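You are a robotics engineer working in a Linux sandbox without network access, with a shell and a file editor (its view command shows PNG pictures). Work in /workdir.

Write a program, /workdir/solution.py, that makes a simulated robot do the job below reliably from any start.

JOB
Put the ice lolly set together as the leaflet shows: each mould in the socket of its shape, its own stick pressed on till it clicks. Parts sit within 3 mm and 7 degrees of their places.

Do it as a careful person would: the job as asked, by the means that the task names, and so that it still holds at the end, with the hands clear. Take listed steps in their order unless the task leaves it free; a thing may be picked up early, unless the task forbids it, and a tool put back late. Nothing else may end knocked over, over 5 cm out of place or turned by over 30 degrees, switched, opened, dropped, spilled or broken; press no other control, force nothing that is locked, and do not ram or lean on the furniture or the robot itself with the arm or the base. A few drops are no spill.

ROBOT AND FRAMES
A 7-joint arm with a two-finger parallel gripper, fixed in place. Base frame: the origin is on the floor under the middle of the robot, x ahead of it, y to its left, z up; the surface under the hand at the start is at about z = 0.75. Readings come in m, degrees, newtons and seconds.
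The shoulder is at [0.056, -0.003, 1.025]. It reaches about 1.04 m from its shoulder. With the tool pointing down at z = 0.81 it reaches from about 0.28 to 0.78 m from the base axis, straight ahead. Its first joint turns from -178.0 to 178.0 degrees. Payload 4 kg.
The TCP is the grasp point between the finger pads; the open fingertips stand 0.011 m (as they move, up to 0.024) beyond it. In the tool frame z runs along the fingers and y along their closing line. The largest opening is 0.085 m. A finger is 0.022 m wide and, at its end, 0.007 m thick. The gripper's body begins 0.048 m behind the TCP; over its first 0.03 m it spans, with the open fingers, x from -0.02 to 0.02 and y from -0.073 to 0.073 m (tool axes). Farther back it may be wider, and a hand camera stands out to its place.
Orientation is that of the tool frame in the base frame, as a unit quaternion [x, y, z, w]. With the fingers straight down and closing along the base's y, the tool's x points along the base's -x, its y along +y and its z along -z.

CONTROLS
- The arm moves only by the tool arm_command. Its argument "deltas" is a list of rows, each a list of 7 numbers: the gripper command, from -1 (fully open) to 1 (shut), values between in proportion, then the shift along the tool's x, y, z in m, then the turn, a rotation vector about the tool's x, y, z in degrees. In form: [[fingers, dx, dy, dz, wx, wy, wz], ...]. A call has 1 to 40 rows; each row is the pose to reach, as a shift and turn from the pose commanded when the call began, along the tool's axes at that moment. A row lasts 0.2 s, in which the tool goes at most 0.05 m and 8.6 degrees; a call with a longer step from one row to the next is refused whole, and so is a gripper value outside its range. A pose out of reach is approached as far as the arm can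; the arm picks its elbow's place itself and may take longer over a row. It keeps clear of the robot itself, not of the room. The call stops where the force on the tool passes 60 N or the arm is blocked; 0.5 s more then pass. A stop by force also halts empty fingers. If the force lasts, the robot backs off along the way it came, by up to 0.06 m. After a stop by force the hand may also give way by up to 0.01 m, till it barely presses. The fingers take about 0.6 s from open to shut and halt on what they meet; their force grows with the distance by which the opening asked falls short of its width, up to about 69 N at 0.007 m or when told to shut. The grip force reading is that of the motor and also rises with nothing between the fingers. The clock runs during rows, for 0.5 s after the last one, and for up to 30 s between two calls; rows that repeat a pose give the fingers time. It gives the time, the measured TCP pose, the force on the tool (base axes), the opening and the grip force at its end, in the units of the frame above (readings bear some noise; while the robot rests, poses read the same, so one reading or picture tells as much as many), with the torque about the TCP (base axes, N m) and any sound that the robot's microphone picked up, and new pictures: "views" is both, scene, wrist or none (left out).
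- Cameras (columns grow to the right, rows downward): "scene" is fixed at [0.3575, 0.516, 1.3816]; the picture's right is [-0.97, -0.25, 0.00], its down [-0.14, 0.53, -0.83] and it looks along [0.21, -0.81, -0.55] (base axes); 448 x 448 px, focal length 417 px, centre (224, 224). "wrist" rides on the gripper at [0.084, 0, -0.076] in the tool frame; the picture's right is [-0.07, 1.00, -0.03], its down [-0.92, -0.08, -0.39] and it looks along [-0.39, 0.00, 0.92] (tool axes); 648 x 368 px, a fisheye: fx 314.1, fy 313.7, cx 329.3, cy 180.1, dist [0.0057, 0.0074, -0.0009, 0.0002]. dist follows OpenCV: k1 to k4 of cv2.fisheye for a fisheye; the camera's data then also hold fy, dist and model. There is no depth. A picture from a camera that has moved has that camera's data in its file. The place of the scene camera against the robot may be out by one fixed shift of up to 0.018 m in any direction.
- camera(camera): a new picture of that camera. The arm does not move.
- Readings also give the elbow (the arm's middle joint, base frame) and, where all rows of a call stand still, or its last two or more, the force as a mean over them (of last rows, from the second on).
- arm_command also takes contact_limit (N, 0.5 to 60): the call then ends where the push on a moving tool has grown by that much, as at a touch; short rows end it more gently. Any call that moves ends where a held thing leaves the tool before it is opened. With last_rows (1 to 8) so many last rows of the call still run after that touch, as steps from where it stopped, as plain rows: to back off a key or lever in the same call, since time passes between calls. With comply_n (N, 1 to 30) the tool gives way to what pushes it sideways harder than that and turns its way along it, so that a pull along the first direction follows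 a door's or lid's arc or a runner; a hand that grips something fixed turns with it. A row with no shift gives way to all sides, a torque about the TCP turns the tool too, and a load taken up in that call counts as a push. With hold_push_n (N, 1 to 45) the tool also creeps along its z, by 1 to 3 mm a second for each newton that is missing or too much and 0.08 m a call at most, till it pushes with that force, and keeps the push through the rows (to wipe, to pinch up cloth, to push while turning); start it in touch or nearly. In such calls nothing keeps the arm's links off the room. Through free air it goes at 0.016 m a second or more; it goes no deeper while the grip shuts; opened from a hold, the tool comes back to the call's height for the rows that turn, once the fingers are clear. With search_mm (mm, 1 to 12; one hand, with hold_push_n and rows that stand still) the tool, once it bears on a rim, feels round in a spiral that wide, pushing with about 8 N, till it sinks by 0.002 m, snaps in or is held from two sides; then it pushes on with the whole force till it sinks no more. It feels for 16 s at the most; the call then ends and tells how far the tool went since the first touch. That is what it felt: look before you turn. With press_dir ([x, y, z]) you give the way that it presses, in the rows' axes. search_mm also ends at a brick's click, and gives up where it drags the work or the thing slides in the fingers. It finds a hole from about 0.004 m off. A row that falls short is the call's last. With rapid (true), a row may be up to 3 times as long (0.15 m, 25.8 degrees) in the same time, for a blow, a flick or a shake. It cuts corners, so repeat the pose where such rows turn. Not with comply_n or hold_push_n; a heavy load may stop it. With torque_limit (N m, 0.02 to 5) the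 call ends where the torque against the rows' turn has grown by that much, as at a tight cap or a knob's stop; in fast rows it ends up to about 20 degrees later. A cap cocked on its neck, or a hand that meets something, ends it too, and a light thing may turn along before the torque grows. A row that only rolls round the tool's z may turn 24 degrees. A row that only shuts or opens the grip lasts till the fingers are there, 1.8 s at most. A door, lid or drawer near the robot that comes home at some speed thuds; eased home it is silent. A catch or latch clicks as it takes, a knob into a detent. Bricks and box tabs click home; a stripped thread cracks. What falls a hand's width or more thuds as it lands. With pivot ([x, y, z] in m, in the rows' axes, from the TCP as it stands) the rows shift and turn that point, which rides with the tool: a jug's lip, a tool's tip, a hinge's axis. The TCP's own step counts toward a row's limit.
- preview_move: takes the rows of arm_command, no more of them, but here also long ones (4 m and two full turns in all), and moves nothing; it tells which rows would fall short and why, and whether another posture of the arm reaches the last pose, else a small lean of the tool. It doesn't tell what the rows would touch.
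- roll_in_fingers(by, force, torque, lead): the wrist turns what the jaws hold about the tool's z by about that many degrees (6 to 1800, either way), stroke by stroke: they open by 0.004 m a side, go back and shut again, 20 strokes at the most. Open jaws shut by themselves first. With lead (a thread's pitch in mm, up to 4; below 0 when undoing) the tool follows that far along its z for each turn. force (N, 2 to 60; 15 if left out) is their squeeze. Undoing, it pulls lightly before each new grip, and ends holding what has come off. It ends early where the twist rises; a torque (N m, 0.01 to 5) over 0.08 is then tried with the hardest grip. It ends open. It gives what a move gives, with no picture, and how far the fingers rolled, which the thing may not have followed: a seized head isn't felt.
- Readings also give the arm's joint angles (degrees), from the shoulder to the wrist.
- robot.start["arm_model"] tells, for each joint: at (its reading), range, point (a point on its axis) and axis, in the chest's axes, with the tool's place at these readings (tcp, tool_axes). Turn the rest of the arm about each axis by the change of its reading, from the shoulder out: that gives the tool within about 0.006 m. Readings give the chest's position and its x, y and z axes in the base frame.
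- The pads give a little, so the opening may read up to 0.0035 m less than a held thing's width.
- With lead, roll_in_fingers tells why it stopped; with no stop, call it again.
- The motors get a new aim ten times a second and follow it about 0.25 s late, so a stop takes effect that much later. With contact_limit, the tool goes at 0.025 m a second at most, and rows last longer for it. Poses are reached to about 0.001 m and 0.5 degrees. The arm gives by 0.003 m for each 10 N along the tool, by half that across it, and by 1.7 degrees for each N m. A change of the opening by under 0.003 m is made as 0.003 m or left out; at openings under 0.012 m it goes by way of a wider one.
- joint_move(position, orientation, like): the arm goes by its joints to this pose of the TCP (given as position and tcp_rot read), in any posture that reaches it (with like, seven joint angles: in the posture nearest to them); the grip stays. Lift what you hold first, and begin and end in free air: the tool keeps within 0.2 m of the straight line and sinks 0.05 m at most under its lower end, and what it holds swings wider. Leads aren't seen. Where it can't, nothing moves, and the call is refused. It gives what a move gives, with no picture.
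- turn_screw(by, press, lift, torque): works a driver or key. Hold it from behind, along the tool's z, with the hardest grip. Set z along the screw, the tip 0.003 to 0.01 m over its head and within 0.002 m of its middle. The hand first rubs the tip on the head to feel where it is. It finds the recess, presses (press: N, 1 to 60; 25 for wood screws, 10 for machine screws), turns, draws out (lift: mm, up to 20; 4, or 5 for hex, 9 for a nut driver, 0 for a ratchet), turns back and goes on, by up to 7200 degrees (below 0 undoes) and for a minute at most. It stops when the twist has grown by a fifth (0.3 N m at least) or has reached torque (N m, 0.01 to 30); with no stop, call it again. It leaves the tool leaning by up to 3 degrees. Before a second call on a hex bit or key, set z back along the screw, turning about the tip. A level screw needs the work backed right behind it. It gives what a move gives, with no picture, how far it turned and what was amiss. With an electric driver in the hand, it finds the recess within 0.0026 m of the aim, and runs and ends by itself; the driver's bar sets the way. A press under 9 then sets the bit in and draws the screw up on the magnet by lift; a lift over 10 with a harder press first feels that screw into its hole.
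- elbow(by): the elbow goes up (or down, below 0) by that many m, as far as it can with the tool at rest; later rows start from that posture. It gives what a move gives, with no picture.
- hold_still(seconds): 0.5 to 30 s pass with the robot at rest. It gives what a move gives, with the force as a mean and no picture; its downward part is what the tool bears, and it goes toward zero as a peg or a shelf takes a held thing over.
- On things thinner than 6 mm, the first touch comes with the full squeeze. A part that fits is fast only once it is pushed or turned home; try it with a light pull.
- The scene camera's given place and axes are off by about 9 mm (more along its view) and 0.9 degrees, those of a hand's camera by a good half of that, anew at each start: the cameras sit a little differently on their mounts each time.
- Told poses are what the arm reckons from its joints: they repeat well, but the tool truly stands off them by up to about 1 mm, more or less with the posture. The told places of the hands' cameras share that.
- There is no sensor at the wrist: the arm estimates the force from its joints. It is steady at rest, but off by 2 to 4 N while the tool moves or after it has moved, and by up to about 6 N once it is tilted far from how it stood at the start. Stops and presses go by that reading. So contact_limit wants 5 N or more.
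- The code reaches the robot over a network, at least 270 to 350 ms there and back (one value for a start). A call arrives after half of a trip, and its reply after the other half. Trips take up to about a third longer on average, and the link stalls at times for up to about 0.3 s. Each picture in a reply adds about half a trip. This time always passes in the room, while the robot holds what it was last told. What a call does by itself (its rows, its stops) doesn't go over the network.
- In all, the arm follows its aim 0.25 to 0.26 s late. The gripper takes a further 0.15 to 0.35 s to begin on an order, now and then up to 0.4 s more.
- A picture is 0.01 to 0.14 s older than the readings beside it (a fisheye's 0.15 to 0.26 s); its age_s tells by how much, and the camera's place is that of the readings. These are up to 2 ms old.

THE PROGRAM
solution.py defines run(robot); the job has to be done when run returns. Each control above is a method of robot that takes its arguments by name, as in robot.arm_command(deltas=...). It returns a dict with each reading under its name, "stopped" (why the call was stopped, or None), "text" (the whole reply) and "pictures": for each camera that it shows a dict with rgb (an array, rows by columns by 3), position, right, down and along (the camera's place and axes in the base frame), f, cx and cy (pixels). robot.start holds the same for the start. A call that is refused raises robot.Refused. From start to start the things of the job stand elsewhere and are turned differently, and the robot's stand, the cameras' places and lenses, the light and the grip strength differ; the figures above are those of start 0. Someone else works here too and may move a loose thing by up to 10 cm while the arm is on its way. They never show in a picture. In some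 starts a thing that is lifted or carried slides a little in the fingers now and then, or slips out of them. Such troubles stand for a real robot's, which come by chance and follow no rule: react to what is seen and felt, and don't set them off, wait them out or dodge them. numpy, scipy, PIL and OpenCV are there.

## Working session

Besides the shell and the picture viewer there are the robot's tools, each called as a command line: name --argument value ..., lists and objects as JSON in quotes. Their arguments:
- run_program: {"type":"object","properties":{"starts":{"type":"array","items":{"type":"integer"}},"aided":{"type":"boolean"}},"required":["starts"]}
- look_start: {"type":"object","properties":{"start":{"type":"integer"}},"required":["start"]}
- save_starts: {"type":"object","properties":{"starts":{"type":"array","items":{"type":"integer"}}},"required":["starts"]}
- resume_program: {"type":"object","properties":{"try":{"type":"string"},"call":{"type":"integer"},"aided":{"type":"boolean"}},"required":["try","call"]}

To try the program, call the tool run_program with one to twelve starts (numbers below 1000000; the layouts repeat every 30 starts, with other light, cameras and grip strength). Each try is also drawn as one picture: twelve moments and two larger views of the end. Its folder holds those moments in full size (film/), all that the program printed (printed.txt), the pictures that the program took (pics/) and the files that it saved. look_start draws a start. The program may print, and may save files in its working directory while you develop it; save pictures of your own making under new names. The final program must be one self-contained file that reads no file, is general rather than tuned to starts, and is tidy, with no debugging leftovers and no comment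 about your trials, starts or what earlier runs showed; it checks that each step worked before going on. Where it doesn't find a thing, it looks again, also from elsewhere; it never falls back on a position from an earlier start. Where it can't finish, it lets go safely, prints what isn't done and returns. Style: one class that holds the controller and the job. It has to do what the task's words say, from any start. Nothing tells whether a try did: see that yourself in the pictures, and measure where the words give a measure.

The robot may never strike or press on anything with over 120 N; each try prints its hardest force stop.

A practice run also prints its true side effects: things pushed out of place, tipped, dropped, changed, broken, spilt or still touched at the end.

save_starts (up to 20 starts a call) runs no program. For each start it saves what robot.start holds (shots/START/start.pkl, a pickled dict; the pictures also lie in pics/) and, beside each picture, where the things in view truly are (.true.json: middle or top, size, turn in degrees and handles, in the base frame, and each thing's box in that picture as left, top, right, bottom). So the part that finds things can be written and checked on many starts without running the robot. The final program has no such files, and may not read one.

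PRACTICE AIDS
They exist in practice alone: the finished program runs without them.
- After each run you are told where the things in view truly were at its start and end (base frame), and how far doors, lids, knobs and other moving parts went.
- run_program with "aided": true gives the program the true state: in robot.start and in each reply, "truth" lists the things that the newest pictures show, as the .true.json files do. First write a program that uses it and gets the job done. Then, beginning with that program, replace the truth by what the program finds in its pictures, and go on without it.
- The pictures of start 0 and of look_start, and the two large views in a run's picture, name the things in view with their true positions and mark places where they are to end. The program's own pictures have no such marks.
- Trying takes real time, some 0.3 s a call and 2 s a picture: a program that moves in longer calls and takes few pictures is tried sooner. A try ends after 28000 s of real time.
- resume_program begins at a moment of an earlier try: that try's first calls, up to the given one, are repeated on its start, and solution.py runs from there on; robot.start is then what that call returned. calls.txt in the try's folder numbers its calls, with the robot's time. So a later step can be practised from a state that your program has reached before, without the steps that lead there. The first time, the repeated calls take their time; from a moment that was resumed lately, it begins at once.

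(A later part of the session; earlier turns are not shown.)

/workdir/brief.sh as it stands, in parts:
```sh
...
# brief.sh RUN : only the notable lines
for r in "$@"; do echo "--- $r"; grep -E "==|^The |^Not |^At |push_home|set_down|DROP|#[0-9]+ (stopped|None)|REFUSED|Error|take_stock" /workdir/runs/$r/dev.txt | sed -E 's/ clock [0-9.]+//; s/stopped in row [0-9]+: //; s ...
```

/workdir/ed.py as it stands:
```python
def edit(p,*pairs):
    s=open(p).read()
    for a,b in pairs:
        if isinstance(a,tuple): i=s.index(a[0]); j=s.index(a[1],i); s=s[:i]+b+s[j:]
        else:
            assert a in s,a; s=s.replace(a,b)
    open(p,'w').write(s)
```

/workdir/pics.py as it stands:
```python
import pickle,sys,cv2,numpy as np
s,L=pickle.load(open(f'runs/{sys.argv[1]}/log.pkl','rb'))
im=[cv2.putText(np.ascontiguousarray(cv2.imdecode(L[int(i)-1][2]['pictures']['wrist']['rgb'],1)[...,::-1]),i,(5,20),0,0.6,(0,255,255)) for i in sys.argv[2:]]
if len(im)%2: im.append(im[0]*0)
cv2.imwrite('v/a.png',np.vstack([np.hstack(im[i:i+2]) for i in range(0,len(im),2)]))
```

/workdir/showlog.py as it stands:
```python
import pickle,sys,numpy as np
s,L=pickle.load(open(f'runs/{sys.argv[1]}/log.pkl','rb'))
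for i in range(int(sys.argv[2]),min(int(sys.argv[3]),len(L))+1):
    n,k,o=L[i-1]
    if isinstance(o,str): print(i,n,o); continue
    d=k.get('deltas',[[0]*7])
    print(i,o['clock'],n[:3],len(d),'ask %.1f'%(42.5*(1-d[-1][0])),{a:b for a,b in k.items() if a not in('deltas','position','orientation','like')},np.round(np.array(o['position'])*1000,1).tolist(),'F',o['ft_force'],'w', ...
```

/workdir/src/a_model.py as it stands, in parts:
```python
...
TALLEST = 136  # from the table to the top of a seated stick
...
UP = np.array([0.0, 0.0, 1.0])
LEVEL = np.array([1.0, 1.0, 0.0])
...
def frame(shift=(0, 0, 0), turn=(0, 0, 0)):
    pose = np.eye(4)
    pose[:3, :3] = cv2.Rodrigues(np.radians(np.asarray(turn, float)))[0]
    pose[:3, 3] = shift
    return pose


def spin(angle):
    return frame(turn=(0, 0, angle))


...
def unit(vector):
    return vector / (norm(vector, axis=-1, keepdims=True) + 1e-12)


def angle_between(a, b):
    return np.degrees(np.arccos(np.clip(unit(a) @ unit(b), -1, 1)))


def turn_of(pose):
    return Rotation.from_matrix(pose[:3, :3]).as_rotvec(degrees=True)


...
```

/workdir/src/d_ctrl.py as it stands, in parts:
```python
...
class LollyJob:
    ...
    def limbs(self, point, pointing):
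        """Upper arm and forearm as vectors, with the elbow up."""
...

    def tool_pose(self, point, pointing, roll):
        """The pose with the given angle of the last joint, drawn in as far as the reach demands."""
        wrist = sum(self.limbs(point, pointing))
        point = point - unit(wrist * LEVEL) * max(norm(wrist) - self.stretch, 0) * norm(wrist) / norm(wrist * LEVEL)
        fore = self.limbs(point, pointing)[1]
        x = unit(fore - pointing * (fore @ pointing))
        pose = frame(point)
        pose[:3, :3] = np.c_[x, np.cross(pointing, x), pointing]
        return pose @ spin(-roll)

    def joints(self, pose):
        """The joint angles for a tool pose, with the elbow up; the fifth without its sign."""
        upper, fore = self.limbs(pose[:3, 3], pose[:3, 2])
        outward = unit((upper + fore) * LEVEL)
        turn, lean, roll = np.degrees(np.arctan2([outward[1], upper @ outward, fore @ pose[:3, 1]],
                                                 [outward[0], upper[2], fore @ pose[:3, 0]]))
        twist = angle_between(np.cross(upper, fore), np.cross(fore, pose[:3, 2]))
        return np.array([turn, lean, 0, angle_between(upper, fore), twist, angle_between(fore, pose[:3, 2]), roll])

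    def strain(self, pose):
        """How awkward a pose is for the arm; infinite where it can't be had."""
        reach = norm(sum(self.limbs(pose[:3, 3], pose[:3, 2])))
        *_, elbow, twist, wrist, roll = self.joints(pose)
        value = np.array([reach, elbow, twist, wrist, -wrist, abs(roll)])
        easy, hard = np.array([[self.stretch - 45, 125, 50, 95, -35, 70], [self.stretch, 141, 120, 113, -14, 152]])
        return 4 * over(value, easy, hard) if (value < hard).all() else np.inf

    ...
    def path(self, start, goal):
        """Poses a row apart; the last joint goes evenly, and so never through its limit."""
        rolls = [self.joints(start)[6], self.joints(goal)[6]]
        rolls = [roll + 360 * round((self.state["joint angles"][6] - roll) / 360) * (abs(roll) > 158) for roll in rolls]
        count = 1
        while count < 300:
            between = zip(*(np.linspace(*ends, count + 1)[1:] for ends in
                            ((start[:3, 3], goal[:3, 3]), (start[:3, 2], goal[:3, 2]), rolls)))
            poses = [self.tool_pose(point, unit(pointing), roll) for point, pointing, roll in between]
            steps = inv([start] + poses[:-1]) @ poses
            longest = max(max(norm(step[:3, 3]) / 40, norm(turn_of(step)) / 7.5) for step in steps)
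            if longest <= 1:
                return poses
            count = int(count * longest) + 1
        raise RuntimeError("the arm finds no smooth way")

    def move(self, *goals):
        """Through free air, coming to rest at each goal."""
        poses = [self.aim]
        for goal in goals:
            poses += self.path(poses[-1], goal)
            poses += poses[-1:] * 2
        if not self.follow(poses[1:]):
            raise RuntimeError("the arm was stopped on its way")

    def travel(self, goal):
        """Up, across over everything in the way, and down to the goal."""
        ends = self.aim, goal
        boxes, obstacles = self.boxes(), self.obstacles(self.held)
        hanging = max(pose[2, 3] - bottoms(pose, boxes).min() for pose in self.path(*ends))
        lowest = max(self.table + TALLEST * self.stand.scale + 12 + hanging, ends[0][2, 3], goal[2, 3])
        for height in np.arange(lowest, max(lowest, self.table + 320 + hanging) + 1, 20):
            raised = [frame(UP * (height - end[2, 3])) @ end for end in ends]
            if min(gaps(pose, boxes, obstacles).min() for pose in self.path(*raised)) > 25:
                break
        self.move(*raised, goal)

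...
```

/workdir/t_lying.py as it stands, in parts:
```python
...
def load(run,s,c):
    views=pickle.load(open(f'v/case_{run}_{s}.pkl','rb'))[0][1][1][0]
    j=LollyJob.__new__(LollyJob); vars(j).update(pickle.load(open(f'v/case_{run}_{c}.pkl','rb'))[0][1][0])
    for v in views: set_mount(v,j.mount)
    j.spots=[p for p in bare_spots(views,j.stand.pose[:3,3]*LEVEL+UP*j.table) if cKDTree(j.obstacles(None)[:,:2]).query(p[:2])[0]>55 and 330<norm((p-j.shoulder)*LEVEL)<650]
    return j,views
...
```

run_program --starts '[11,18,19,20,21,22,23,24]' --aided true

```text
start 11: the program ran to its end; ended at 475 s after 204 calls; force stops 0; side effects: none; picture: runs/020_start11/film.png
truly, at the start (base frame, m): lolly stand middle [0.497, 0.167, 0.765], turned 15.0 degrees; round lolly mould middle [0.564, 0.537, 0.809], turned 47.0 degrees; square lolly mould middle [0.654, 0.488, 0.809], turned -127.0 degrees; flat lolly mould middle [0.49, 0.417, 0.809], turned -180.0 degrees; hexagon lolly mould middle [0.47, 0.512, 0.809], turned -173.0 degrees; triangle lolly mould middle [0.58, 0.441, 0.809], turned -20.0 degrees; round lolly stick middle [0.517, -0.126, 0.82], turned -94.0 degrees; square lolly stick middle [0.51, -0.029, 0.82], turned -119.0 degrees; flat lolly stick middle [0.602, -0.026, 0.82], turned -54.0 degrees; hexagon lolly stick middle [0.685, -0.069, 0.819], turned 116.0 degrees; triangle lolly stick middle [0.614, -0.124, 0.82], turned -114.0 degrees; stick board middle [0.587, -0.103, 0.783], turned -94.0 degrees; mould board middle [0.544, 0.509, 0.763], turned -70.0 degrees
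truly, at the end (base frame, m): lolly stand middle [0.497, 0.167, 0.765], turned 15.0 degrees; round lolly mould middle [0.564, 0.537, 0.809], turned 47.0 degrees; square lolly mould middle [0.654, 0.488, 0.809], turned -127.0 degrees; flat lolly mould middle [0.501, 0.356, 0.779], turned 177.0 degrees; hexagon lolly mould middle [0.363, 0.354, 0.763], turned -161.0 degrees; triangle lolly mould middle [0.58, 0.441, 0.809], turned -20.0 degrees; round lolly stick middle [0.517, -0.126, 0.82], turned -94.0 degrees; square lolly stick middle [0.51, -0.029, 0.82], turned -119.0 degrees; flat lolly stick middle [0.602, -0.026, 0.82], turned -54.0 degrees; hexagon lolly stick middle [0.685, -0.069, 0.819], turned 116.0 degrees; triangle lolly stick middle [0.614, -0.124, 0.82], turned -114.0 degrees
truly, parts that move: kitchen scale tare button slides from 0 (shut) to 2 (open) mm: -0 at the start, -0 to -0 on the way, -0 at the end
At the hexagon mould: it is not between the fingers.
At the hexagon mould: the arm fell short.
At the hexagon mould: the arm fell short.
At the hexagon mould: the arm fell short.
At the hexagon mould: the arm fell short.
Not in place: the hexagon mould, the flat mould, the square mould, the triangle mould, the round mould, the hexagon stick, the flat stick, the square stick, the triangle stick, the round stick.

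start 18: the program ran to its end; ended at 1710 s after 792 calls; force stops 0; side effects: lolly square stick was dropped, not set down; picture: runs/020_start18/film.png
truly, at the start (base frame, m): lolly stand middle [0.582, -0.188, 0.767], turned 46.0 degrees; round lolly mould middle [0.553, -0.464, 0.815], turned 99.0 degrees; square lolly mould middle [0.621, -0.55, 0.815], turned 116.0 degrees; flat lolly mould middle [0.43, -0.551, 0.815], turned 157.0 degrees; hexagon lolly mould middle [0.45, -0.449, 0.815], turned 102.0 degrees; triangle lolly mould middle [0.528, -0.565, 0.815], turned -43.0 degrees; round lolly stick middle [0.534, 0.112, 0.825], turned -108.0 degrees; square lolly stick middle [0.552, 0.215, 0.825], turned -133.0 degrees; flat lolly stick middle [0.648, 0.194, 0.825], turned -68.0 degrees; hexagon lolly stick middle [0.73, 0.145, 0.825], turned -93.0 degrees; triangle lolly stick middle [0.652, 0.083, 0.825], turned -123.0 degrees; mould board middle [0.521, -0.483, 0.765], turned -93.0 degrees
truly, at the end (base frame, m): lolly stand middle [0.582, -0.188, 0.767], turned 46.0 degrees; round lolly mould middle [0.579, -0.236, 0.798], turned 147.0 degrees; square lolly mould middle [0.515, -0.215, 0.798], turned -134.0 degrees; flat lolly mould middle [0.561, -0.168, 0.798], turned 47.0 degrees; hexagon lolly mould middle [0.607, -0.12, 0.798], turned 106.0 degrees; triangle lolly mould middle [0.634, -0.185, 0.798], turned -73.0 degrees; round lolly stick middle [0.534, 0.112, 0.825], turned -108.0 degrees; square lolly stick middle [0.511, -0.172, 0.793], turned -97.0 degrees; flat lolly stick middle [0.561, -0.168, 0.838], turned -132.0 degrees; hexagon lolly stick middle [0.607, -0.12, 0.838], turned 166.0 degrees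; triangle lolly stick middle [0.654, 0.084, 0.824], turned -122.0 degrees; lolly leaflet middle [0.86, -0.238, 0.882], turned -100.0 degrees
truly, parts that move: kitchen scale tare button slides from 0 (shut) to 2 (open) mm: -0 at the start, -0 to -0 on the way, -0 at the end
At the flat mould: it is not between the fingers.
At the flat mould: the fingers met something.
At the flat mould: the fingers met something.
At the flat mould: the arm finds no smooth way.
At the square mould: it is not between the fingers.
At the hexagon stick: it is not between the fingers.
At the square stick: it is not between the fingers.
At the square stick: the fingers met something.
At the square stick: the fingers met something.
At the square stick: the fingers met something.
At the square stick: the fingers met something.
Not in place: the square stick, the triangle stick, the round stick.

start 19: the program ran to its end; ended at 1967 s after 880 calls; force stops 0; side effects: none; picture: runs/020_start19/film.png
truly, at the start (base frame, m): lolly stand middle [0.636, -0.089, 0.763], turned -36.0 degrees; round lolly mould middle [0.64, 0.213, 0.809], turned -125.0 degrees; square lolly mould middle [0.703, 0.129, 0.809], turned -63.0 degrees; flat lolly mould middle [0.52, 0.134, 0.809], turned 155.0 degrees; hexagon lolly mould middle [0.542, 0.231, 0.809], turned -120.0 degrees; triangle lolly mould middle [0.613, 0.118, 0.809], turned -45.0 degrees; round lolly stick middle [0.528, -0.408, 0.819], turned -88.0 degrees; square lolly stick middle [0.509, -0.31, 0.819], turned -113.0 degrees; flat lolly stick middle [0.603, -0.297, 0.819], turned -48.0 degrees; hexagon lolly stick middle [0.692, -0.313, 0.819], turned -73.0 degrees; triangle lolly stick middle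 [0.637, -0.371, 0.814], turned -87.0 degrees; stick board middle [0.596, -0.376, 0.782], turned -88.0 degrees
truly, at the end (base frame, m): lolly stand middle [0.636, -0.089, 0.763], turned -36.0 degrees; round lolly mould middle [0.59, -0.093, 0.793], turned -81.0 degrees; square lolly mould middle [0.602, -0.029, 0.793], turned -124.0 degrees; flat lolly mould middle [0.653, -0.066, 0.793], turned 144.0 degrees; hexagon lolly mould middle [0.704, -0.103, 0.793], turned 144.0 degrees; triangle lolly mould middle [0.646, -0.135, 0.793], turned -37.0 degrees; round lolly stick middle [0.544, -0.008, 0.765], turned -109.0 degrees; square lolly stick middle [0.602, -0.029, 0.831], turned -126.0 degrees; flat lolly stick middle [0.653, -0.066, 0.831], turned -36.0 degrees; hexagon lolly stick middle [0.704, -0.103, 0.831], turned -97.0 degrees; triangle lolly stick middle [0.646, -0.136, 0.831], turned -38.0 degrees; stick board middle [0.596, -0.376, 0.782], turned -88.0 degrees
At the hexagon mould: it is not between the fingers.
At the hexagon mould: it is not between the fingers.
At the hexagon mould: it does not go in.
At the round mould: it is not between the fingers.
At the flat stick: it is not between the fingers.
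At the round stick: it is not between the fingers.
At the round stick: it is no longer where it was.
At the round stick: it is no longer where it was.
At the round stick: it is not between the fingers.
At the round stick: the arm fell short.
Not in place: the round stick.

start 20: the program ran to its end; ended at 818 s after 366 calls; force stops 0; side effects: none; picture: runs/020_start20/film.png
truly, at the start (base frame, m): lolly stand middle [0.563, 0.016, 0.759], turned -10.0 degrees; round lolly mould middle [0.488, 0.35, 0.809], turned -119.0 degrees; square lolly mould middle [0.692, 0.314, 0.809], turned -36.0 degrees; flat lolly mould middle [0.506, 0.243, 0.809], turned 178.0 degrees; hexagon lolly mould middle [0.594, 0.373, 0.809], turned -90.0 degrees; triangle lolly mould middle [0.607, 0.265, 0.809], turned -22.0 degrees; round lolly stick middle [0.601, -0.332, 0.82], turned 21.0 degrees; square lolly stick middle [0.782, -0.254, 0.82], turned -175.0 degrees; flat lolly stick middle [0.692, -0.231, 0.821], turned -62.0 degrees; hexagon lolly stick middle [0.595, -0.205, 0.82], turned 157.0 degrees; triangle lolly stick middle [0.692, -0.34, 0.821], turned -122.0 degrees; mould board middle [0.57, 0.342, 0.758], turned -72.0 degrees
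truly, at the end (base frame, m): lolly stand middle [0.563, 0.016, 0.759], turned -10.0 degrees; round lolly mould middle [0.488, 0.35, 0.809], turned -119.0 degrees; square lolly mould middle [0.501, 0.059, 0.792], turned -10.0 degrees; flat lolly mould middle [0.568, 0.047, 0.792], turned -10.0 degrees; hexagon lolly mould middle [0.637, 0.035, 0.792], turned -130.0 degrees; triangle lolly mould middle [0.687, -0.104, 0.754], turned -5.0 degrees; round lolly stick middle [0.601, -0.332, 0.82], turned 21.0 degrees; square lolly stick middle [0.782, -0.254, 0.82], turned -175.0 degrees; flat lolly stick middle [0.692, -0.231, 0.821], turned -62.0 degrees; hexagon lolly stick middle [0.595, -0.205, 0.82], turned 157.0 degrees; triangle lolly stick middle [0.692, -0.34, 0.821], turned -122.0 degrees
truly, parts that move: kitchen scale tare button slides from 0 (shut) to 2 (open) mm: -0 at the start, -0 to -0 on the way, -0 at the end
At the flat mould: it is not between the fingers.
At the triangle mould: it is not between the fingers.
At the triangle mould: the arm fell short.
At the triangle mould: the arm fell short.
At the triangle mould: the arm fell short.
At the triangle mould: the arm fell short.
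Not in place: the triangle mould, the round mould, the hexagon stick, the flat stick, the square stick, the triangle stick, the round stick.

start 21: the program ran to its end; ended at 1877 s after 796 calls; force stops 0; side effects: lolly flat stick was dropped, not set down; picture: runs/020_start21/film.png
truly, at the start (base frame, m): lolly stand middle [0.665, -0.043, 0.775], turned 66.0 degrees; round lolly mould middle [0.66, -0.371, 0.822], turned 60.0 degrees; square lolly mould middle [0.586, -0.294, 0.822], turned -57.0 degrees; flat lolly mould middle [0.771, -0.275, 0.822], turned -17.0 degrees; hexagon lolly mould middle [0.761, -0.376, 0.822], turned 149.0 degrees; triangle lolly mould middle [0.675, -0.27, 0.822], turned 143.0 degrees; round lolly stick middle [0.573, 0.342, 0.832], turned 134.0 degrees; square lolly stick middle [0.655, 0.281, 0.832], turned 109.0 degrees; flat lolly stick middle [0.593, 0.207, 0.832], turned 174.0 degrees; hexagon lolly stick middle [0.515, 0.157, 0.832], turned 149.0 degrees; triangle lolly stick middle [0.508, 0.264, 0.832], turned 114.0 degrees; clear hopper middle [0.386, -0.184, 0.805], turned -152.0 degrees; washing-up liquid middle [0.401, -0.35, 0.853], turned 42.0 degrees; clear hopper middle [0.427, -0.044, 0.805], turned 143.0 degrees; mould board middle [0.689, -0.349, 0.774], turned 93.0 degrees
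truly, at the end (base frame, m): lolly stand middle [0.665, -0.044, 0.775], turned 66.0 degrees; round lolly mould middle [0.678, -0.089, 0.806], turned 131.0 degrees; square lolly mould middle [0.613, -0.09, 0.806], turned -24.0 degrees; flat lolly mould middle [0.473, -0.163, 0.77], turned -22.0 degrees; hexagon lolly mould middle [0.666, 0.027, 0.806], turned 125.0 degrees; triangle lolly mould middle [0.711, -0.025, 0.806], turned -174.0 degrees; round lolly stick middle [0.573, 0.342, 0.832], turned 134.0 degrees; square lolly stick middle [0.654, 0.281, 0.832], turned 109.0 degrees; flat lolly stick middle [0.455, -0.207, 0.783], turned 71.0 degrees; hexagon lolly stick middle [0.666, 0.027, 0.845], turned 67.0 degrees; triangle lolly stick middle [0.508, 0.264, 0.832], turned 114.0 degrees; washing-up liquid middle [0.401, -0.35, 0.853], turned 42.0 degrees
truly, parts that move: kitchen scale tare button slides from 0 (shut) to 2 (open) mm: -0 at the start, -0 to -0 on the way, -0 at the end
At the square mould: it is not between the fingers.
At the square mould: the arm fell short.
At the triangle mould: it is not between the fingers.
At the hexagon stick: it is not between the fingers.
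At the flat stick: it is not between the fingers.
At the flat stick: the arm fell short.
At the flat mould: it is not in sight.
At the flat mould: it is no longer where it was.
At the flat mould: it is no longer where it was.
At the flat mould: it is not in sight.
Not in place: the flat mould, the flat stick, the square stick, the triangle stick, the round stick.

start 22: the program ran to its end; ended at 1011 s after 458 calls; force stops 0; side effects: none; picture: runs/020_start22/film.png
truly, at the start (base frame, m): lolly stand middle [0.599, -0.1, 0.76], turned 171.0 degrees; round lolly mould middle [0.609, 0.212, 0.809], turned -157.0 degrees; square lolly mould middle [0.687, 0.131, 0.809], turned 23.0 degrees; flat lolly mould middle [0.492, 0.11, 0.809], turned -23.0 degrees; hexagon lolly mould middle [0.503, 0.216, 0.809], turned -66.0 degrees; triangle lolly mould middle [0.594, 0.106, 0.809], turned -37.0 degrees; round lolly stick middle [0.551, -0.428, 0.82], turned -110.0 degrees; square lolly stick middle [0.572, -0.323, 0.82], turned -135.0 degrees; flat lolly stick middle [0.67, -0.347, 0.82], turned -70.0 degrees; hexagon lolly stick middle [0.742, -0.41, 0.82], turned -37.0 degrees; triangle lolly stick middle [0.654, -0.454, 0.82], turned -130.0 degrees; mould board middle [0.578, 0.189, 0.758], turned -87.0 degrees; kitchen roll middle [0.334, -0.248, 0.857], turned -95.0 degrees
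truly, at the end (base frame, m): lolly stand middle [0.599, -0.101, 0.76], turned 170.0 degrees; round lolly mould middle [0.449, -0.243, 0.759], turned -11.0 degrees; square lolly mould middle [0.661, -0.142, 0.792], turned -10.0 degrees; flat lolly mould middle [0.594, -0.13, 0.792], turned -9.0 degrees; hexagon lolly mould middle [0.527, -0.12, 0.792], turned 49.0 degrees; triangle lolly mould middle [0.569, -0.059, 0.792], turned -70.0 degrees; round lolly stick middle [0.551, -0.428, 0.82], turned -110.0 degrees; square lolly stick middle [0.572, -0.323, 0.82], turned -135.0 degrees; flat lolly stick middle [0.67, -0.347, 0.82], turned -70.0 degrees; hexagon lolly stick middle [0.742, -0.41, 0.82], turned -37.0 degrees; triangle lolly stick middle [0.654, -0.454, 0.82], turned -130.0 degrees; kitchen roll middle [0.31, -0.261, 0.857], turned -118.0 degrees; stick board middle [0.631, -0.423, 0.781], turned -110.0 degrees; porridge oats box middle [0.642, -0.699, 0.845], turned -78.0 degrees
truly, parts that move: kitchen scale tare button slides from 0 (shut) to 2 (open) mm: -0 at the start, -0 to -0 on the way, -0 at the end
At the hexagon mould: it is not between the fingers.
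At the flat mould: it is not between the fingers.
At the round mould: it is not between the fingers.
At the round mould: the arm fell short.
At the round mould: the arm fell short.
At the round mould: the arm fell short.
At the round mould: the arm fell short.
Not in place: the round mould, the hexagon stick, the flat stick, the square stick, the triangle stick, the round stick.

start 23: the program ran to its end; ended at 1497 s after 666 calls; force stops 0; side effects: none; picture: runs/020_start23/film.png
truly, at the start (base frame, m): lolly stand middle [0.487, -0.158, 0.76], turned 85.0 degrees; round lolly mould middle [0.503, -0.532, 0.807], turned 176.0 degrees; square lolly mould middle [0.458, -0.436, 0.807], turned -175.0 degrees; flat lolly mould middle [0.638, -0.476, 0.807], turned -36.0 degrees; hexagon lolly mould middle [0.596, -0.568, 0.807], turned -170.0 degrees; triangle lolly mould middle [0.548, -0.442, 0.807], turned 124.0 degrees; round lolly stick middle [0.666, 0.137, 0.817], turned 79.0 degrees; square lolly stick middle [0.648, 0.061, 0.812], turned -17.0 degrees; flat lolly stick middle [0.566, 0.033, 0.817], turned 171.0 degrees; hexagon lolly stick middle [0.482, 0.082, 0.817], turned 94.0 degrees; triangle lolly stick middle [0.566, 0.147, 0.817], turned 59.0 degrees; washing-up liquid middle [0.259, -0.338, 0.839], turned 173.0 degrees
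truly, at the end (base frame, m): lolly stand middle [0.487, -0.159, 0.76], turned 85.0 degrees; round lolly mould middle [0.514, -0.197, 0.791], turned 157.0 degrees; square lolly mould middle [0.454, -0.22, 0.791], turned -94.0 degrees; flat lolly mould middle [0.458, -0.157, 0.791], turned -95.0 degrees; hexagon lolly mould middle [0.463, -0.093, 0.791], turned 147.0 degrees; triangle lolly mould middle [0.521, -0.126, 0.791], turned 84.0 degrees; round lolly stick middle [0.666, 0.137, 0.817], turned 79.0 degrees; square lolly stick middle [0.648, 0.061, 0.812], turned -17.0 degrees; flat lolly stick middle [0.566, 0.033, 0.817], turned 171.0 degrees; hexagon lolly stick middle [0.462, -0.095, 0.833], turned 113.0 degrees; triangle lolly stick middle [0.566, 0.147, 0.817], turned 59.0 degrees; washing-up liquid middle [0.259, -0.338, 0.839], turned 173.0 degrees; mould board middle [0.537, -0.521, 0.759], turned 74.0 degrees
truly, parts that move: kitchen scale tare button slides from 0 (shut) to 2 (open) mm: -0 at the start, -0 to -0 on the way, -0 at the end
At the flat mould: it is not between the fingers.
At the flat mould: it is not between the fingers.
At the triangle mould: it is not between the fingers.
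At the hexagon stick: it is not between the fingers.
At the hexagon stick: it is no longer where it was.
At the hexagon stick: it is not between the fingers.
At the hexagon stick: it does not go in.
At the hexagon stick: it is not in sight.
Not in place: the hexagon stick, the flat stick, the square stick, the triangle stick, the round stick.

start 24: the program ran to its end; ended at 947 s after 428 calls; force stops 0; side effects: none; picture: runs/020_start24/film.png
truly, at the start (base frame, m): lolly stand middle [0.662, 0.116, 0.769], turned 109.0 degrees; round lolly mould middle [0.679, 0.404, 0.814], turned 91.0 degrees; square lolly mould middle [0.744, 0.326, 0.814], turned 35.0 degrees; flat lolly mould middle [0.567, 0.32, 0.814], turned 159.0 degrees; hexagon lolly mould middle [0.583, 0.416, 0.814], turned 101.0 degrees; triangle lolly mould middle [0.658, 0.31, 0.814], turned -41.0 degrees; round lolly stick middle [0.584, -0.173, 0.824], turned -96.0 degrees; square lolly stick middle [0.587, -0.065, 0.824], turned -130.0 degrees; flat lolly stick middle [0.671, -0.076, 0.824], turned -56.0 degrees; hexagon lolly stick middle [0.754, -0.103, 0.824], turned -81.0 degrees; triangle lolly stick middle [0.68, -0.173, 0.824], turned -116.0 degrees; kitchen roll middle [0.34, 0.341, 0.868], turned -52.0 degrees; mould board middle [0.649, 0.386, 0.768], turned -91.0 degrees
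truly, at the end (base frame, m): lolly stand middle [0.662, 0.116, 0.769], turned 109.0 degrees; round lolly mould middle [0.701, 0.094, 0.799], turned 26.0 degrees; square lolly mould middle [0.656, 0.049, 0.799], turned -71.0 degrees; flat lolly mould middle [0.636, 0.107, 0.799], turned 110.0 degrees; hexagon lolly mould middle [0.616, 0.165, 0.799], turned 49.0 degrees; triangle lolly mould middle [0.681, 0.161, 0.799], turned -10.0 degrees; round lolly stick middle [0.584, -0.173, 0.824], turned -96.0 degrees; square lolly stick middle [0.587, -0.065, 0.824], turned -130.0 degrees; flat lolly stick middle [0.671, -0.076, 0.824], turned -56.0 degrees; hexagon lolly stick middle [0.733, 0.014, 0.776], turned 101.0 degrees; triangle lolly stick middle [0.68, -0.173, 0.824], turned -116.0 degrees; stick board middle [0.653, -0.151, 0.788], turned -96.0 degrees
truly, parts that move: kitchen scale tare button slides from 0 (shut) to 2 (open) mm: -0 at the start, -0 to -0 on the way, -0 at the end
At the flat mould: it is not between the fingers.
At the round mould: it is not between the fingers.
At the hexagon stick: it is not between the fingers.
At the hexagon stick: the arm fell short.
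At the hexagon stick: the arm fell short.
At the hexagon stick: the arm fell short.
At the hexagon stick: the arm fell short.
Not in place: the hexagon stick, the flat stick, the square stick, the triangle stick, the round stick.
```

```bash
cd /workdir; cat > short.py <<'E'
import pickle,sys,re,numpy as np
for run in sys.argv[1:]:
    cs=sorted(set(map(int,re.findall(r'#(\d+) the arm (?:fell short|finds no)',open(f'runs/{run}/dev.txt').read()))))[:2]
    if not cs: continue
    s,L=pickle.load(open(f'runs/{run}/log.pkl','rb')); T=open(f'runs/{run}/dev.txt').read()
    for c in cs:
        i=T.index(f'#{c} the arm'); print(run,T[T.rfind('!!',0,i):i],c,re.findall(r'choose_grip.*',T[:i])[-1].replace('  ',' ')[12:70])
        for k in (c-2,c-1): print('     ',len(L[k][1].get('deltas',[])),np.round(L[k][2]['joint angles']).astype(int).tolist(),np.round(np.array(L[k][2]['position'])*1000).astype(int).tolist(),L[k][2]['text'][:110].replace('\n',' ') if k==c-1 else '')
print([r for r in s['arm_model']['range']])
E
python3 short.py $(ls runs | grep ^020)
```

```text
020_start11 !! pick  91 tilt 70 cost 16.5 q [65. 51. 0. 86. 23. 58. 24.] t0.5
      20 [27, 4, -19, 81, 26, 98, 38] [374, 138, 1190] 
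      20 [80, 35, 36, 38, 3, 117, 57] [334, 392, 1190] clock: 209.0 position: [0.3345, 0.3924, 1.1904] tcp_rot: [0.601, 0.774, -0.058, 0.192] ft_force: [0.9, 1.3, 0.
020_start11 !! pick  128 tilt 50 cost 9.2 q [ 68.  72.  0.  50.  23.  98. -145.] t0
      20 [12, -4, -23, 95, 34, 100, -68] [338, -7, 1190] 
      20 [93, 39, 69, 57, 5, 118, -64] [338, 264, 1190] clock: 297.1 position: [0.3383, 0.2638, 1.1901] tcp_rot: [0.876, -0.324, 0.196, 0.298] ft_force: [-1.0, 0.6, 1
020_start18 !! place  237 tilt 40 cost 7.8 q [-72. 54.  0. 103. 56. 58. 144.] t0.1
      4 [-66, 51, 9, 110, -67, 58, 160] [391, -300, 777] 
      6 [-65, 44, 10, 110, -63, 62, 152] [391, -299, 835] clock: 500.0 position: [0.3913, -0.2992, 0.8349] tcp_rot: [0.889, 0.24, 0.378, -0.099] ft_force: [-1.8, -1.2, 
020_start19 !! take_stock  876 tilt 100 cost 13.0 q [-12. 41.  0. 106. 14. 45. -66.] t0.7
      20 [-43, 45, -38, 44, 3, 117, 80] [497, -163, 1095] 
      20 [-42, 45, -34, 44, 1, 118, 82] [496, -163, 1096] clock: 1960.3 position: [0.4965, -0.1627, 1.0964] tcp_rot: [0.796, 0.547, 0.029, -0.257] ft_force: [1.8, 1.5, 
020_start20 !! pick  263 tilt 90 cost 16.5 q [-9. 63. 0. 54. 2. 67. 91.] t1.2
      20 [-15, 39, -1, 23, 4, 117, 71] [588, -151, 1190] 
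      17 [-13, 38, 1, 25, 0, 117, 79] [585, -123, 1188] clock: 590.2 position: [0.5851, -0.1226, 1.1881] tcp_rot: [0.841, 0.54, -0.006, 0.002] ft_force: [1.1, -1.6, 0
020_start20 !! pick  296 tilt 70 cost 14.3 q [ -2.  64.  0.  54.  13.  68. -101.] t
      1 [-42, 23, 6, 57, -3, 73, 27] [495, -434, 1190] 
      20 [1, 40, 18, 24, 1, 118, -76] [594, -94, 1189] clock: 663.0 position: [0.5941, -0.0938, 1.1888] tcp_rot: [-0.703, 0.703, -0.06, -0.095] ft_force: [2.2, -1.6,
020_start21 !! pick  138 tilt 70 cost 10.5 q [-2. 65. 0. 40. 13. 86. 38.] t0.1
      1 [-39, 15, 8, 68, -3, 69, 27] [459, -399, 1190] 
      20 [0, 40, 22, 25, 1, 118, 48] [582, -130, 1189] clock: 310.8 position: [0.5825, -0.1303, 1.1888] tcp_rot: [0.96, 0.249, -0.069, 0.109] ft_force: [1.6, -0.6, 0
020_start21 !! push_home  554 tilt 0 cost 0.0 q [ -3. 44.  0. 70.  0. 67. -26.] t0.5
      26 [-11, 37, -13, 82, 6, 49, 52] [647, -17, 910] 
      28 [-12, 37, -14, 84, 6, 45, 52] [653, -10, 903] clock: 1307.6 position: [0.6534, -0.0099, 0.903] tcp_rot: [0.883, 0.452, 0.126, 0.028] ft_force: [6.8, 23.6, 3
020_start22 !! pick  445 tilt 40 cost 2.8 q [-53. 70.  0. 57. 26. 93. 151.] t1.0
      20 [-32, 33, 20, 73, -18, 84, 22] [450, -301, 992] 
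      20 [-63, 62, -34, 33, -2, 117, 105] [450, -349, 992] clock: 993.2 position: [0.45, -0.3487, 0.9924] tcp_rot: [0.778, 0.517, 0.205, -0.293] ft_force: [-4.0, 0.9, 0.
020_start22 !! take_stock  448 tilt 40 cost 2.8 q [-53. 70.  0. 57. 26. 93. 151.] t1.0
      4 [-64, 63, -38, 33, 0, 118, 104] [449, -349, 993] 
      20 [-64, 62, -35, 33, -3, 117, 104] [449, -350, 999] clock: 997.4 position: [0.4494, -0.3501, 0.9988] tcp_rot: [0.78, 0.516, 0.207, -0.288] ft_force: [-4.7, 1.9, 1
020_start24 !! pick  328 tilt 110 cost 10.5 q [-6. 64. 0. 50. 14. 72. 27.] t0.9
      1 [-39, 16, 22, 69, -8, 70, 6] [392, -456, 1190] 
      20 [-15, 39, -6, 24, -4, 118, 11] [590, -88, 1190] clock: 729.8 position: [0.59, -0.0884, 1.1903] tcp_rot: [0.998, 0.019, 0.007, -0.061] ft_force: [0.8, 0.7, -0.
020_start24 !! pick  360 tilt 110 cost 13.0 q [-9. 68. 0. 42. 19. 80. 33.] t1.5
      1 [-48, 23, -4, 57, 2, 73, 24] [494, -435, 1190] 
      20 [-22, 39, -12, 24, -3, 118, 16] [583, -123, 1189] clock: 799.6 position: [0.5832, -0.1229, 1.1888] tcp_rot: [0.995, 0.044, 0.016, -0.085] ft_force: [0.3, 1.4, -
[[-175.0, 175.0], [-126.0, 126.0], [-175.0, 175.0], [2.0, 145.0], [-175.0, 175.0], [-117.0, 117.0], [-175.0, 175.0]]
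```

```bash
cd /workdir && python3 - <<'E'
from ed import edit
edit('src/d_ctrl.py',
(("    def tool_pose(","    def joints("),'''    def tool_pose(self, point, pointing, roll):
        """The pose with the given angle of the last joint, drawn in and leant as far as the joints demand."""
        for _ in range(60):
            wrist = sum(self.limbs(point, pointing))
            within = point - unit(wrist * LEVEL) * max(norm(wrist) - self.stretch, 0) * norm(wrist) / norm(wrist[:2])
            upper, fore = self.limbs(within, pointing)
            under = unit(np.cross(np.cross(upper, fore), fore))
            if 14 < angle_between(fore, pointing) < 113 and pointing @ under > 0 and angle_between(upper, fore) < 141:
                break
            pointing = unit(pointing + 0.025 * unit(unit(fore) + 2 * under))
        x = unit(fore - pointing * (fore @ pointing))
        pose = frame(within)
        pose[:3, :3] = np.c_[x, np.cross(pointing, x), pointing]
        return pose @ spin(-roll)

'''),
("[self.stretch - 45, 125, 50, 95, -35, 70], [self.stretch, 141, 120, 113, -14, 152]","[self.stretch - 45, 125, 45, 95, -35, 70], [self.stretch, 141, 90, 113, -14, 150]"),
(("        count = 1\n        while count","    def move("),'''        count = 1 + int(max(norm((goal - start)[:3, 3]) / 38,
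                            np.hypot(angle_between(start[:3, 2], goal[:3, 2]), rolls[1] - rolls[0]) / 7))
        poses = [start]
        for point, pointing, roll in zip(*(np.linspace(*ends, count + 1)[1:] for ends in
                                           ((start[:3, 3], goal[:3, 3]), (start[:3, 2], goal[:3, 2]), rolls))):
            step = inv(poses[-1]) @ self.tool_pose(point, unit(pointing), roll)
            rows = 1 + int(max(norm(step[:3, 3]) / 45, norm(turn_of(step)) / 8))
            poses += [poses[-1] @ frame(step[:3, 3] * share, turn_of(step) * share)
                      for share in np.linspace(0, 1, rows + 1)[1:]]
        return poses[1:]

'''),
("lowest = max(self.table + TALLEST * self.stand.scale + 12 + hanging, ends[0][2, 3], goal[2, 3])","lowest = self.table + TALLEST * self.stand.scale + 12 + hanging"),
("np.arange(lowest, max(lowest, self.table + 320 + hanging) + 1, 20)","lowest + np.arange(0, 200, 20)"),
("frame(UP * (height - end[2, 3]))","frame(UP * max(height - end[2, 3], 0))"))
E
sed -n '/== mould flat/,/== mould square/p' runs/020_start18/dev.txt | grep -E "==|choose_grip|!! pick|stopped|pick w" | sed -E 's/ +/ /g; s/ clock [0-9.]+//' | cut -c1-120 | sed -n 5,14p;  sed -n '/== stick square/,$p' runs/020_start18/dev.txt | grep -E "==|choose_grip|measure #|stopped|pick w" | sed -E 's/ +/ /g; s/ clock [0-9.]+//' | cut -c1-120 | tail -5
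```

```text
 choose_grip tilt 80 cost 9.2 q [-48. 62. 0. 49. 4. 64. -46.] t0.3
 pick w 41.6/41.5 F 64.3 q [-31. 60. 42. 52. -31. 70. -29.]
 #142 stopped in row 4: touch None [-2.5, 0.6, 5.6] 0.0452
 choose_grip tilt 60 cost 7.5 q [-59. 42. 0. 111. 50. 37. 132.] t0.1
 #153 stopped in row 9: touch None [-2.1, 0.4, 1.5] 0.0632
 !! pick #153 the fingers met something
== mould flat call 187 at [ 397.9 -296.5 768.5] tilt 80
 choose_grip tilt 40 cost 2.8 q [-67. 50. 0. 106. 54. 51. 140.] t0.1
 #194 stopped in row 6: touch None [-0.1, -2.0, 0.5] 0.0628
 !! pick #194 the fingers met something
 measure #776 stick [0.37, 0.82] d [13.2 -3.5 -4.1] [11.1 26.1 0.8] err [-3.7 3.7 1.6] tilt 31.1/30
 choose_grip tilt 30 cost 6.6 q [ -33. 46. 0. 79. 20. 69. -118.] t0.9
 measure #780 stick [0.98] d [ 2.3 -3.6 -3.5] [ 0.4 -1.2 -0.8] err [-0.3 0.8 -2.3] tilt 30.1/30
 measure #782 stick [0.99] d [ 0.2 0.1 -0.1] [0.1 0.2 0.2] err [-0.3 0.9 -2.3] tilt 30.3/30
 #784 stopped in row 5: touch None [-0.4, -1.5, 0.6] 0.0316
```

```bash
cd /workdir && sed -n '/#142 stopped/,/#194 the/p' runs/020_start18/dev.txt | grep -E "measure #|let_go" | sed -E 's/ +/ /g' | cut -c1-120; python3 showlog.py 020_start18 152 153 | cut -c1-100;  python3 showlog.py 020_start18 193 194 | cut -c1-100; python3 pics.py 020_start18 151 192 780 782
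```

```text
 let_go [0.65, 0.86, 0.63, 0.99, 0.63, 0.99]
 measure #149 mould [1.0] d [-4.7 -3.3 -3.1] [-0.2 1.7 0.1] err [ 1.3 0.1 -2.9] tilt 85.6/87
 measure #151 mould [0.94] d [-1. -0.3 0.5] [ 0.8 -1.1 0. ] err [ 0.4 -0.2 -1.4] tilt 86.9/87
 measure #190 mould [1.0] d [-0.5 1.3 -6.1] [-1. -6.6 -0.6] err [ 1.2 0.8 -2.3] tilt 85.2/87
 measure #192 mould [1.0] d [-0.2 -0.2 -0.1] [-0.4 -1. -0.1] err [ 1. 0.4 -1.9] tilt 85.9/87
152 321.2 arm 3 ask 62.5 {} [384.9, -303.6, 807.2] F [-1.6, 0.2, -0.8] w 0.0632 0.1  
153 323.8 arm 10 ask 62.5 {'contact_limit': 8} [394.6, -298.0, 784.9] F [-2.1, 0.4, 1.5] w 0.0632 0.
193 407.4 arm 3 ask 62.5 {} [375.6, -307.5, 793.5] F [0.2, -0.3, -1.2] w 0.0632 0.0  
194 409.5 arm 10 ask 62.5 {'contact_limit': 8} [386.4, -302.0, 784.1] F [-0.1, -2.0, 0.5] w 0.0628 0
```

View /workdir/v/a.png

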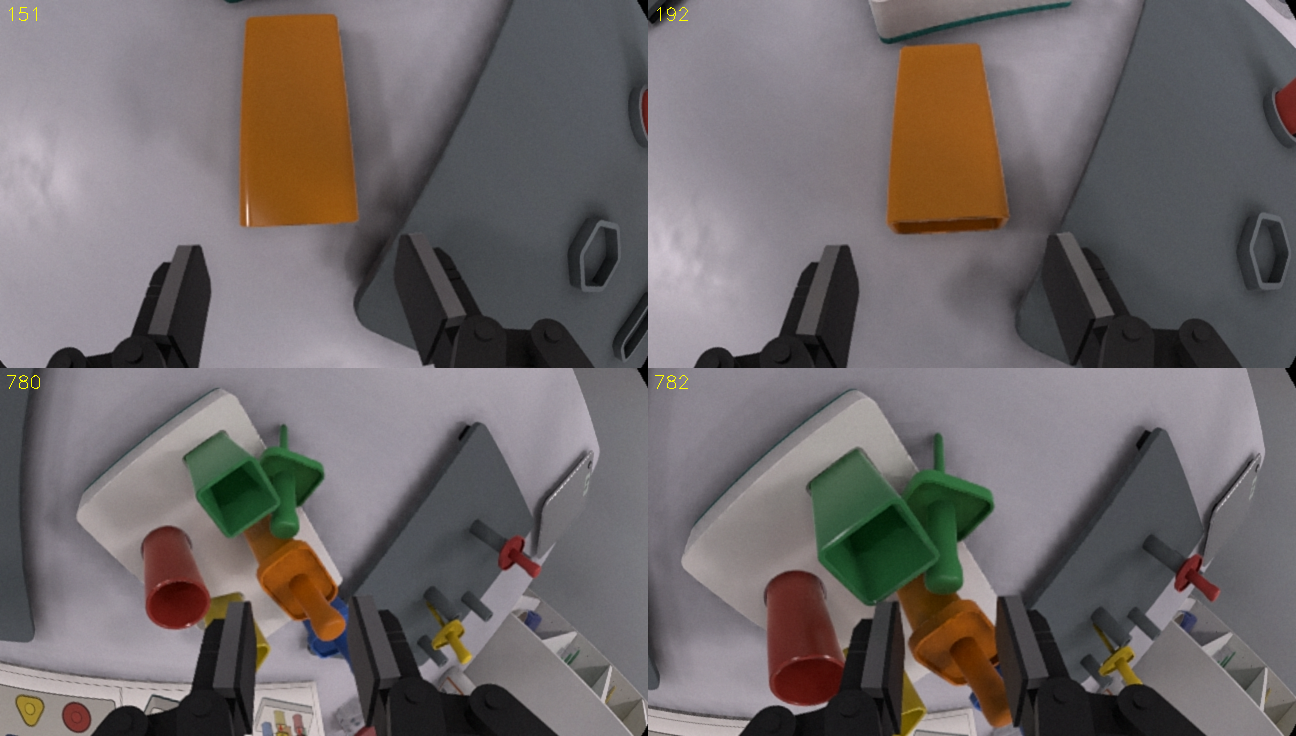

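```bash
cd /workdir
cat > tru.py <<'E'
# tru.py RUN "flat lolly mould" a b : truth at each picture, with the tool
import pickle,sys,numpy as np
s,L=pickle.load(open(f'runs/{sys.argv[1]}/log.pkl','rb')); last=None
for i in range(int(sys.argv[3]),int(sys.argv[4])+1):
    o=L[i-1][2]
    if not isinstance(o,str) and o.get('pictures'):
        t=[(t['name'][-5:],[round(c*1000) for c in t['centre']],t['yaw'],t['tilt']) for t in o['truth'] if sys.argv[2] in t['name']]
        if t and t!=last: print(i,[round(c*1000) for c in o['position']],'w',o['gripper_width'],*t); last=t
E
python3 tru.py 020_start18 "flat lolly mould" 115 149; echo; sed -n '/== stick flat/,/At the flat mould/p' runs/020_start21/dev.txt | grep -vE "measure_stand|take_stock" | sed -E 's/ +/ /g; s/ clock [0-9.]+//' | cut -c1-110 | tail -22 | head -16; python3 tru.py 020_start21 "flat lolly" 500 560
```

```text
115 [503, -516, 890] w 0.0568 ('mould', [503, -500, 782], -3.0, 87)
124 [460, -259, 839] w 0.0408 ('mould', [431, -276, 828], 120.0, 78)
133 [459, -260, 793] w 0.0504 ('mould', [434, -274, 761], 120.0, 87)

 #552 stopped in row 9: touch None [-0.1, 2.2, 0.8] 0.0156
 #553 stopped in row 17: touch None [-0.7, 3.0, 1.0] 0.0156
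 !! push_home #554 the arm fell short
 !! place #554 the arm fell short
At the flat stick: the arm fell short.
 !! set_down #555 the arm fell short
 measure #560 stick* [0.0, 0.14] d [0. 0. 0.] [ 0. 0. -0.] err [ 12.2 -22.5 -11.1] tilt 4.6/33
 measure #562 stick* [0.0, 0.15] d [0. 0. 0.] [-0. 0. 0.] err [ 18.6 -17.9 -10.5] tilt 4.4/33
 measure #564 stick* [0.0, 0.16] d [0. 0. 0.] [0. 0. 0.] err [ 22.9 -11.9 -10.8] tilt 4.5/33
 measure #566 stick* [0.0, 0.14] d [0. 0. 0.] [-0. -0. 0.] err [ 25.4 -3.7 -10.3] tilt 4.6/33
 measure #568 stick* [0.0, 0.0] d [0. 0. 0.] [-0. -0. -0.] err [ 25.5 3.6 -10.3] tilt 4.7/33
 measure #570 stick* [0.0, 0.15] d [0. 0. 0.] [0. 0. 0.] err [ 22.9 11.5 -10.9] tilt 4.7/33
 measure #572 stick* [0.0, 0.8] d [-11.4 -8.7 1.8] [-11.1 7.2 -4.1] err [ 0.6 -0.4 -8.2] tilt 8.9/33
 measure #574 stick* [0.8] d [ 0.1 0.1 -0.2] [ 0.1 -0.1 -0. ] err [ 3.5 1.8 -7.9] tilt 13.7/11
 measure #576 stick* [0.88] d [0.1 0.1 0.2] [ 0. -0. 0.1] err [ 3.8 0.9 -7.8] tilt 14.1/11
 measure #578 stick* [0.85] d [-0. -0. -0.3] [-0. 0. -0.2] err [ 3.8 -0.3 -7.9] tilt 13.9/11
503 [631, -65, 892] w 0.0248 ('mould', [638, -31, 806], 65.0, 0) ('stick', [639, -31, 850], 166.0, 1)
515 [584, 13, 1011] w 0.0156 ('mould', [583, 13, 921], 147.0, 1) ('stick', [584, 13, 965], -113.0, 1)
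517 [639, -31, 971] w 0.0156 ('mould', [638, -32, 880], 146.0, 1) ('stick', [639, -31, 924], -113.0, 1)
560 [303, -419, 1191] w 0.0156 ('mould', [284, -380, 1113], 43.0, 21) ('stick', [293, -400, 1154], 132.0, 33)
```

```bash
cd /workdir
f(){ sed -n "$2" runs/$1/dev.txt | grep -E "==|DROP|choose_grip|measure #|pick w|push_home|^At" | sed -E 's/ +/ /g; s/ clock [0-9.]+//; s/ q \[.*//; s/ d \[[^]]*\] \[[^]]*\]//' | cut -c1-90; }; f 020_start19 '/== mould hex/,/not go in/p' | grep -v "mould \[" | tail -13; echo; f 020_start19 '/== stick round/,$p' | sed -n '7,19p'; echo; f 020_start23 '/== stick hex/,$p' | sed -n '6,24p'
```

```text
 measure #807 stick [0.79, 0.79] err [-1.7 -3.4 -1.1] tilt 113.9/112
 pick w 15.5/15.7 F 39.7
 measure #814 stick* [0.98] err [-0.2 2.4 0. ] tilt 73.4/70
 choose_grip tilt 30 cost 1.6
 measure #828 stick [0.22, 0.38] err [-0. 27.1 -2.8] tilt 71.8/112
At the round stick: it is no longer where it was.
== stick round call 861 at [451.1 -40.8 754.2] tilt 112
 choose_grip tilt 100 cost 13.0
 measure #864 stick [0.77, 0.77] err [-1.1 2.1 0.5] tilt 113.7/112
 measure #866 stick [0.82, 0.81] err [-1.2 2.9 -0.8] tilt 115.2/112
 pick w 15.5/15.7 F 39.2
At the round stick: it is not between the fingers.
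At the round stick: the arm fell short.

At the round stick: it is not between the fingers.
== stick round call 711 at [ 425. -187.3 753.6] tilt 111
 choose_grip tilt 90 cost 13.0
 measure #714 stick [0.84, 0.87] err [-1.5 -2.3 0.2] tilt 112.5/112
 measure #716 stick [0.91] err [-1.6 -2.3 0.3] tilt 112.9/112
 pick w 15.5/15.7 F 44.3
 measure #723 stick* [0.98] err [ 0.5 1.4 -0.2] tilt 69.7/70
 choose_grip tilt 50 cost 4.2
 measure #742 stick [0.04, 0.07] err [33.8 14.2 -2.9] tilt 72.0/112
At the round stick: it is no longer where it was.
== stick round call 776 at [ 451.5 -217.6 753.3] tilt 112
 choose_grip tilt 100 cost 13.0
 measure #779 stick [0.8, 0.77] err [-0.4 3.3 0.1] tilt 112.9/112

DROP at 0.29
At the hexagon stick: it is not between the fingers.
== stick hexagon call 388 at [457.9 -52.8 751.3] tilt 110
 choose_grip tilt 110 cost 13.0
 measure #391 stick [0.81, 0.75] err [-0.4 0.5 -0.8] tilt 109.9/111
 measure #393 stick [0.73, 0.73] err [-0.3 0.5 -0.6] tilt 110.1/111
 pick w 15.1/15.9 F 71.0
 measure #400 stick* [0.9] err [-0. -0.3 -0.9] tilt 73.1/73
 choose_grip tilt 30 cost 1.6
 measure #413 stick [0.19, 0.11] err [ -1.4 -25.7 -3.8] tilt 72.1/111
At the hexagon stick: it is no longer where it was.
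== stick hexagon call 447 at [ 634.1 -187.4 750.6] tilt 109
 choose_grip tilt 60 cost 10.0
 measure #450 stick [0.76, 0.73] err [-0.7 -1.4 0.7] tilt 112.2/111
 measure #452 stick [0.69, 0.7] err [-0.7 -1.1 0.6] tilt 114.0/111
At the hexagon stick: it is not between the fingers.
== stick hexagon call 489 at [ 629.8 -184.4 751.7] tilt 109
 choose_grip tilt 60 cost 10.0
 measure #492 stick [0.69, 0.75] err [ 0.2 -1.4 0.4] tilt 112.4/111
```

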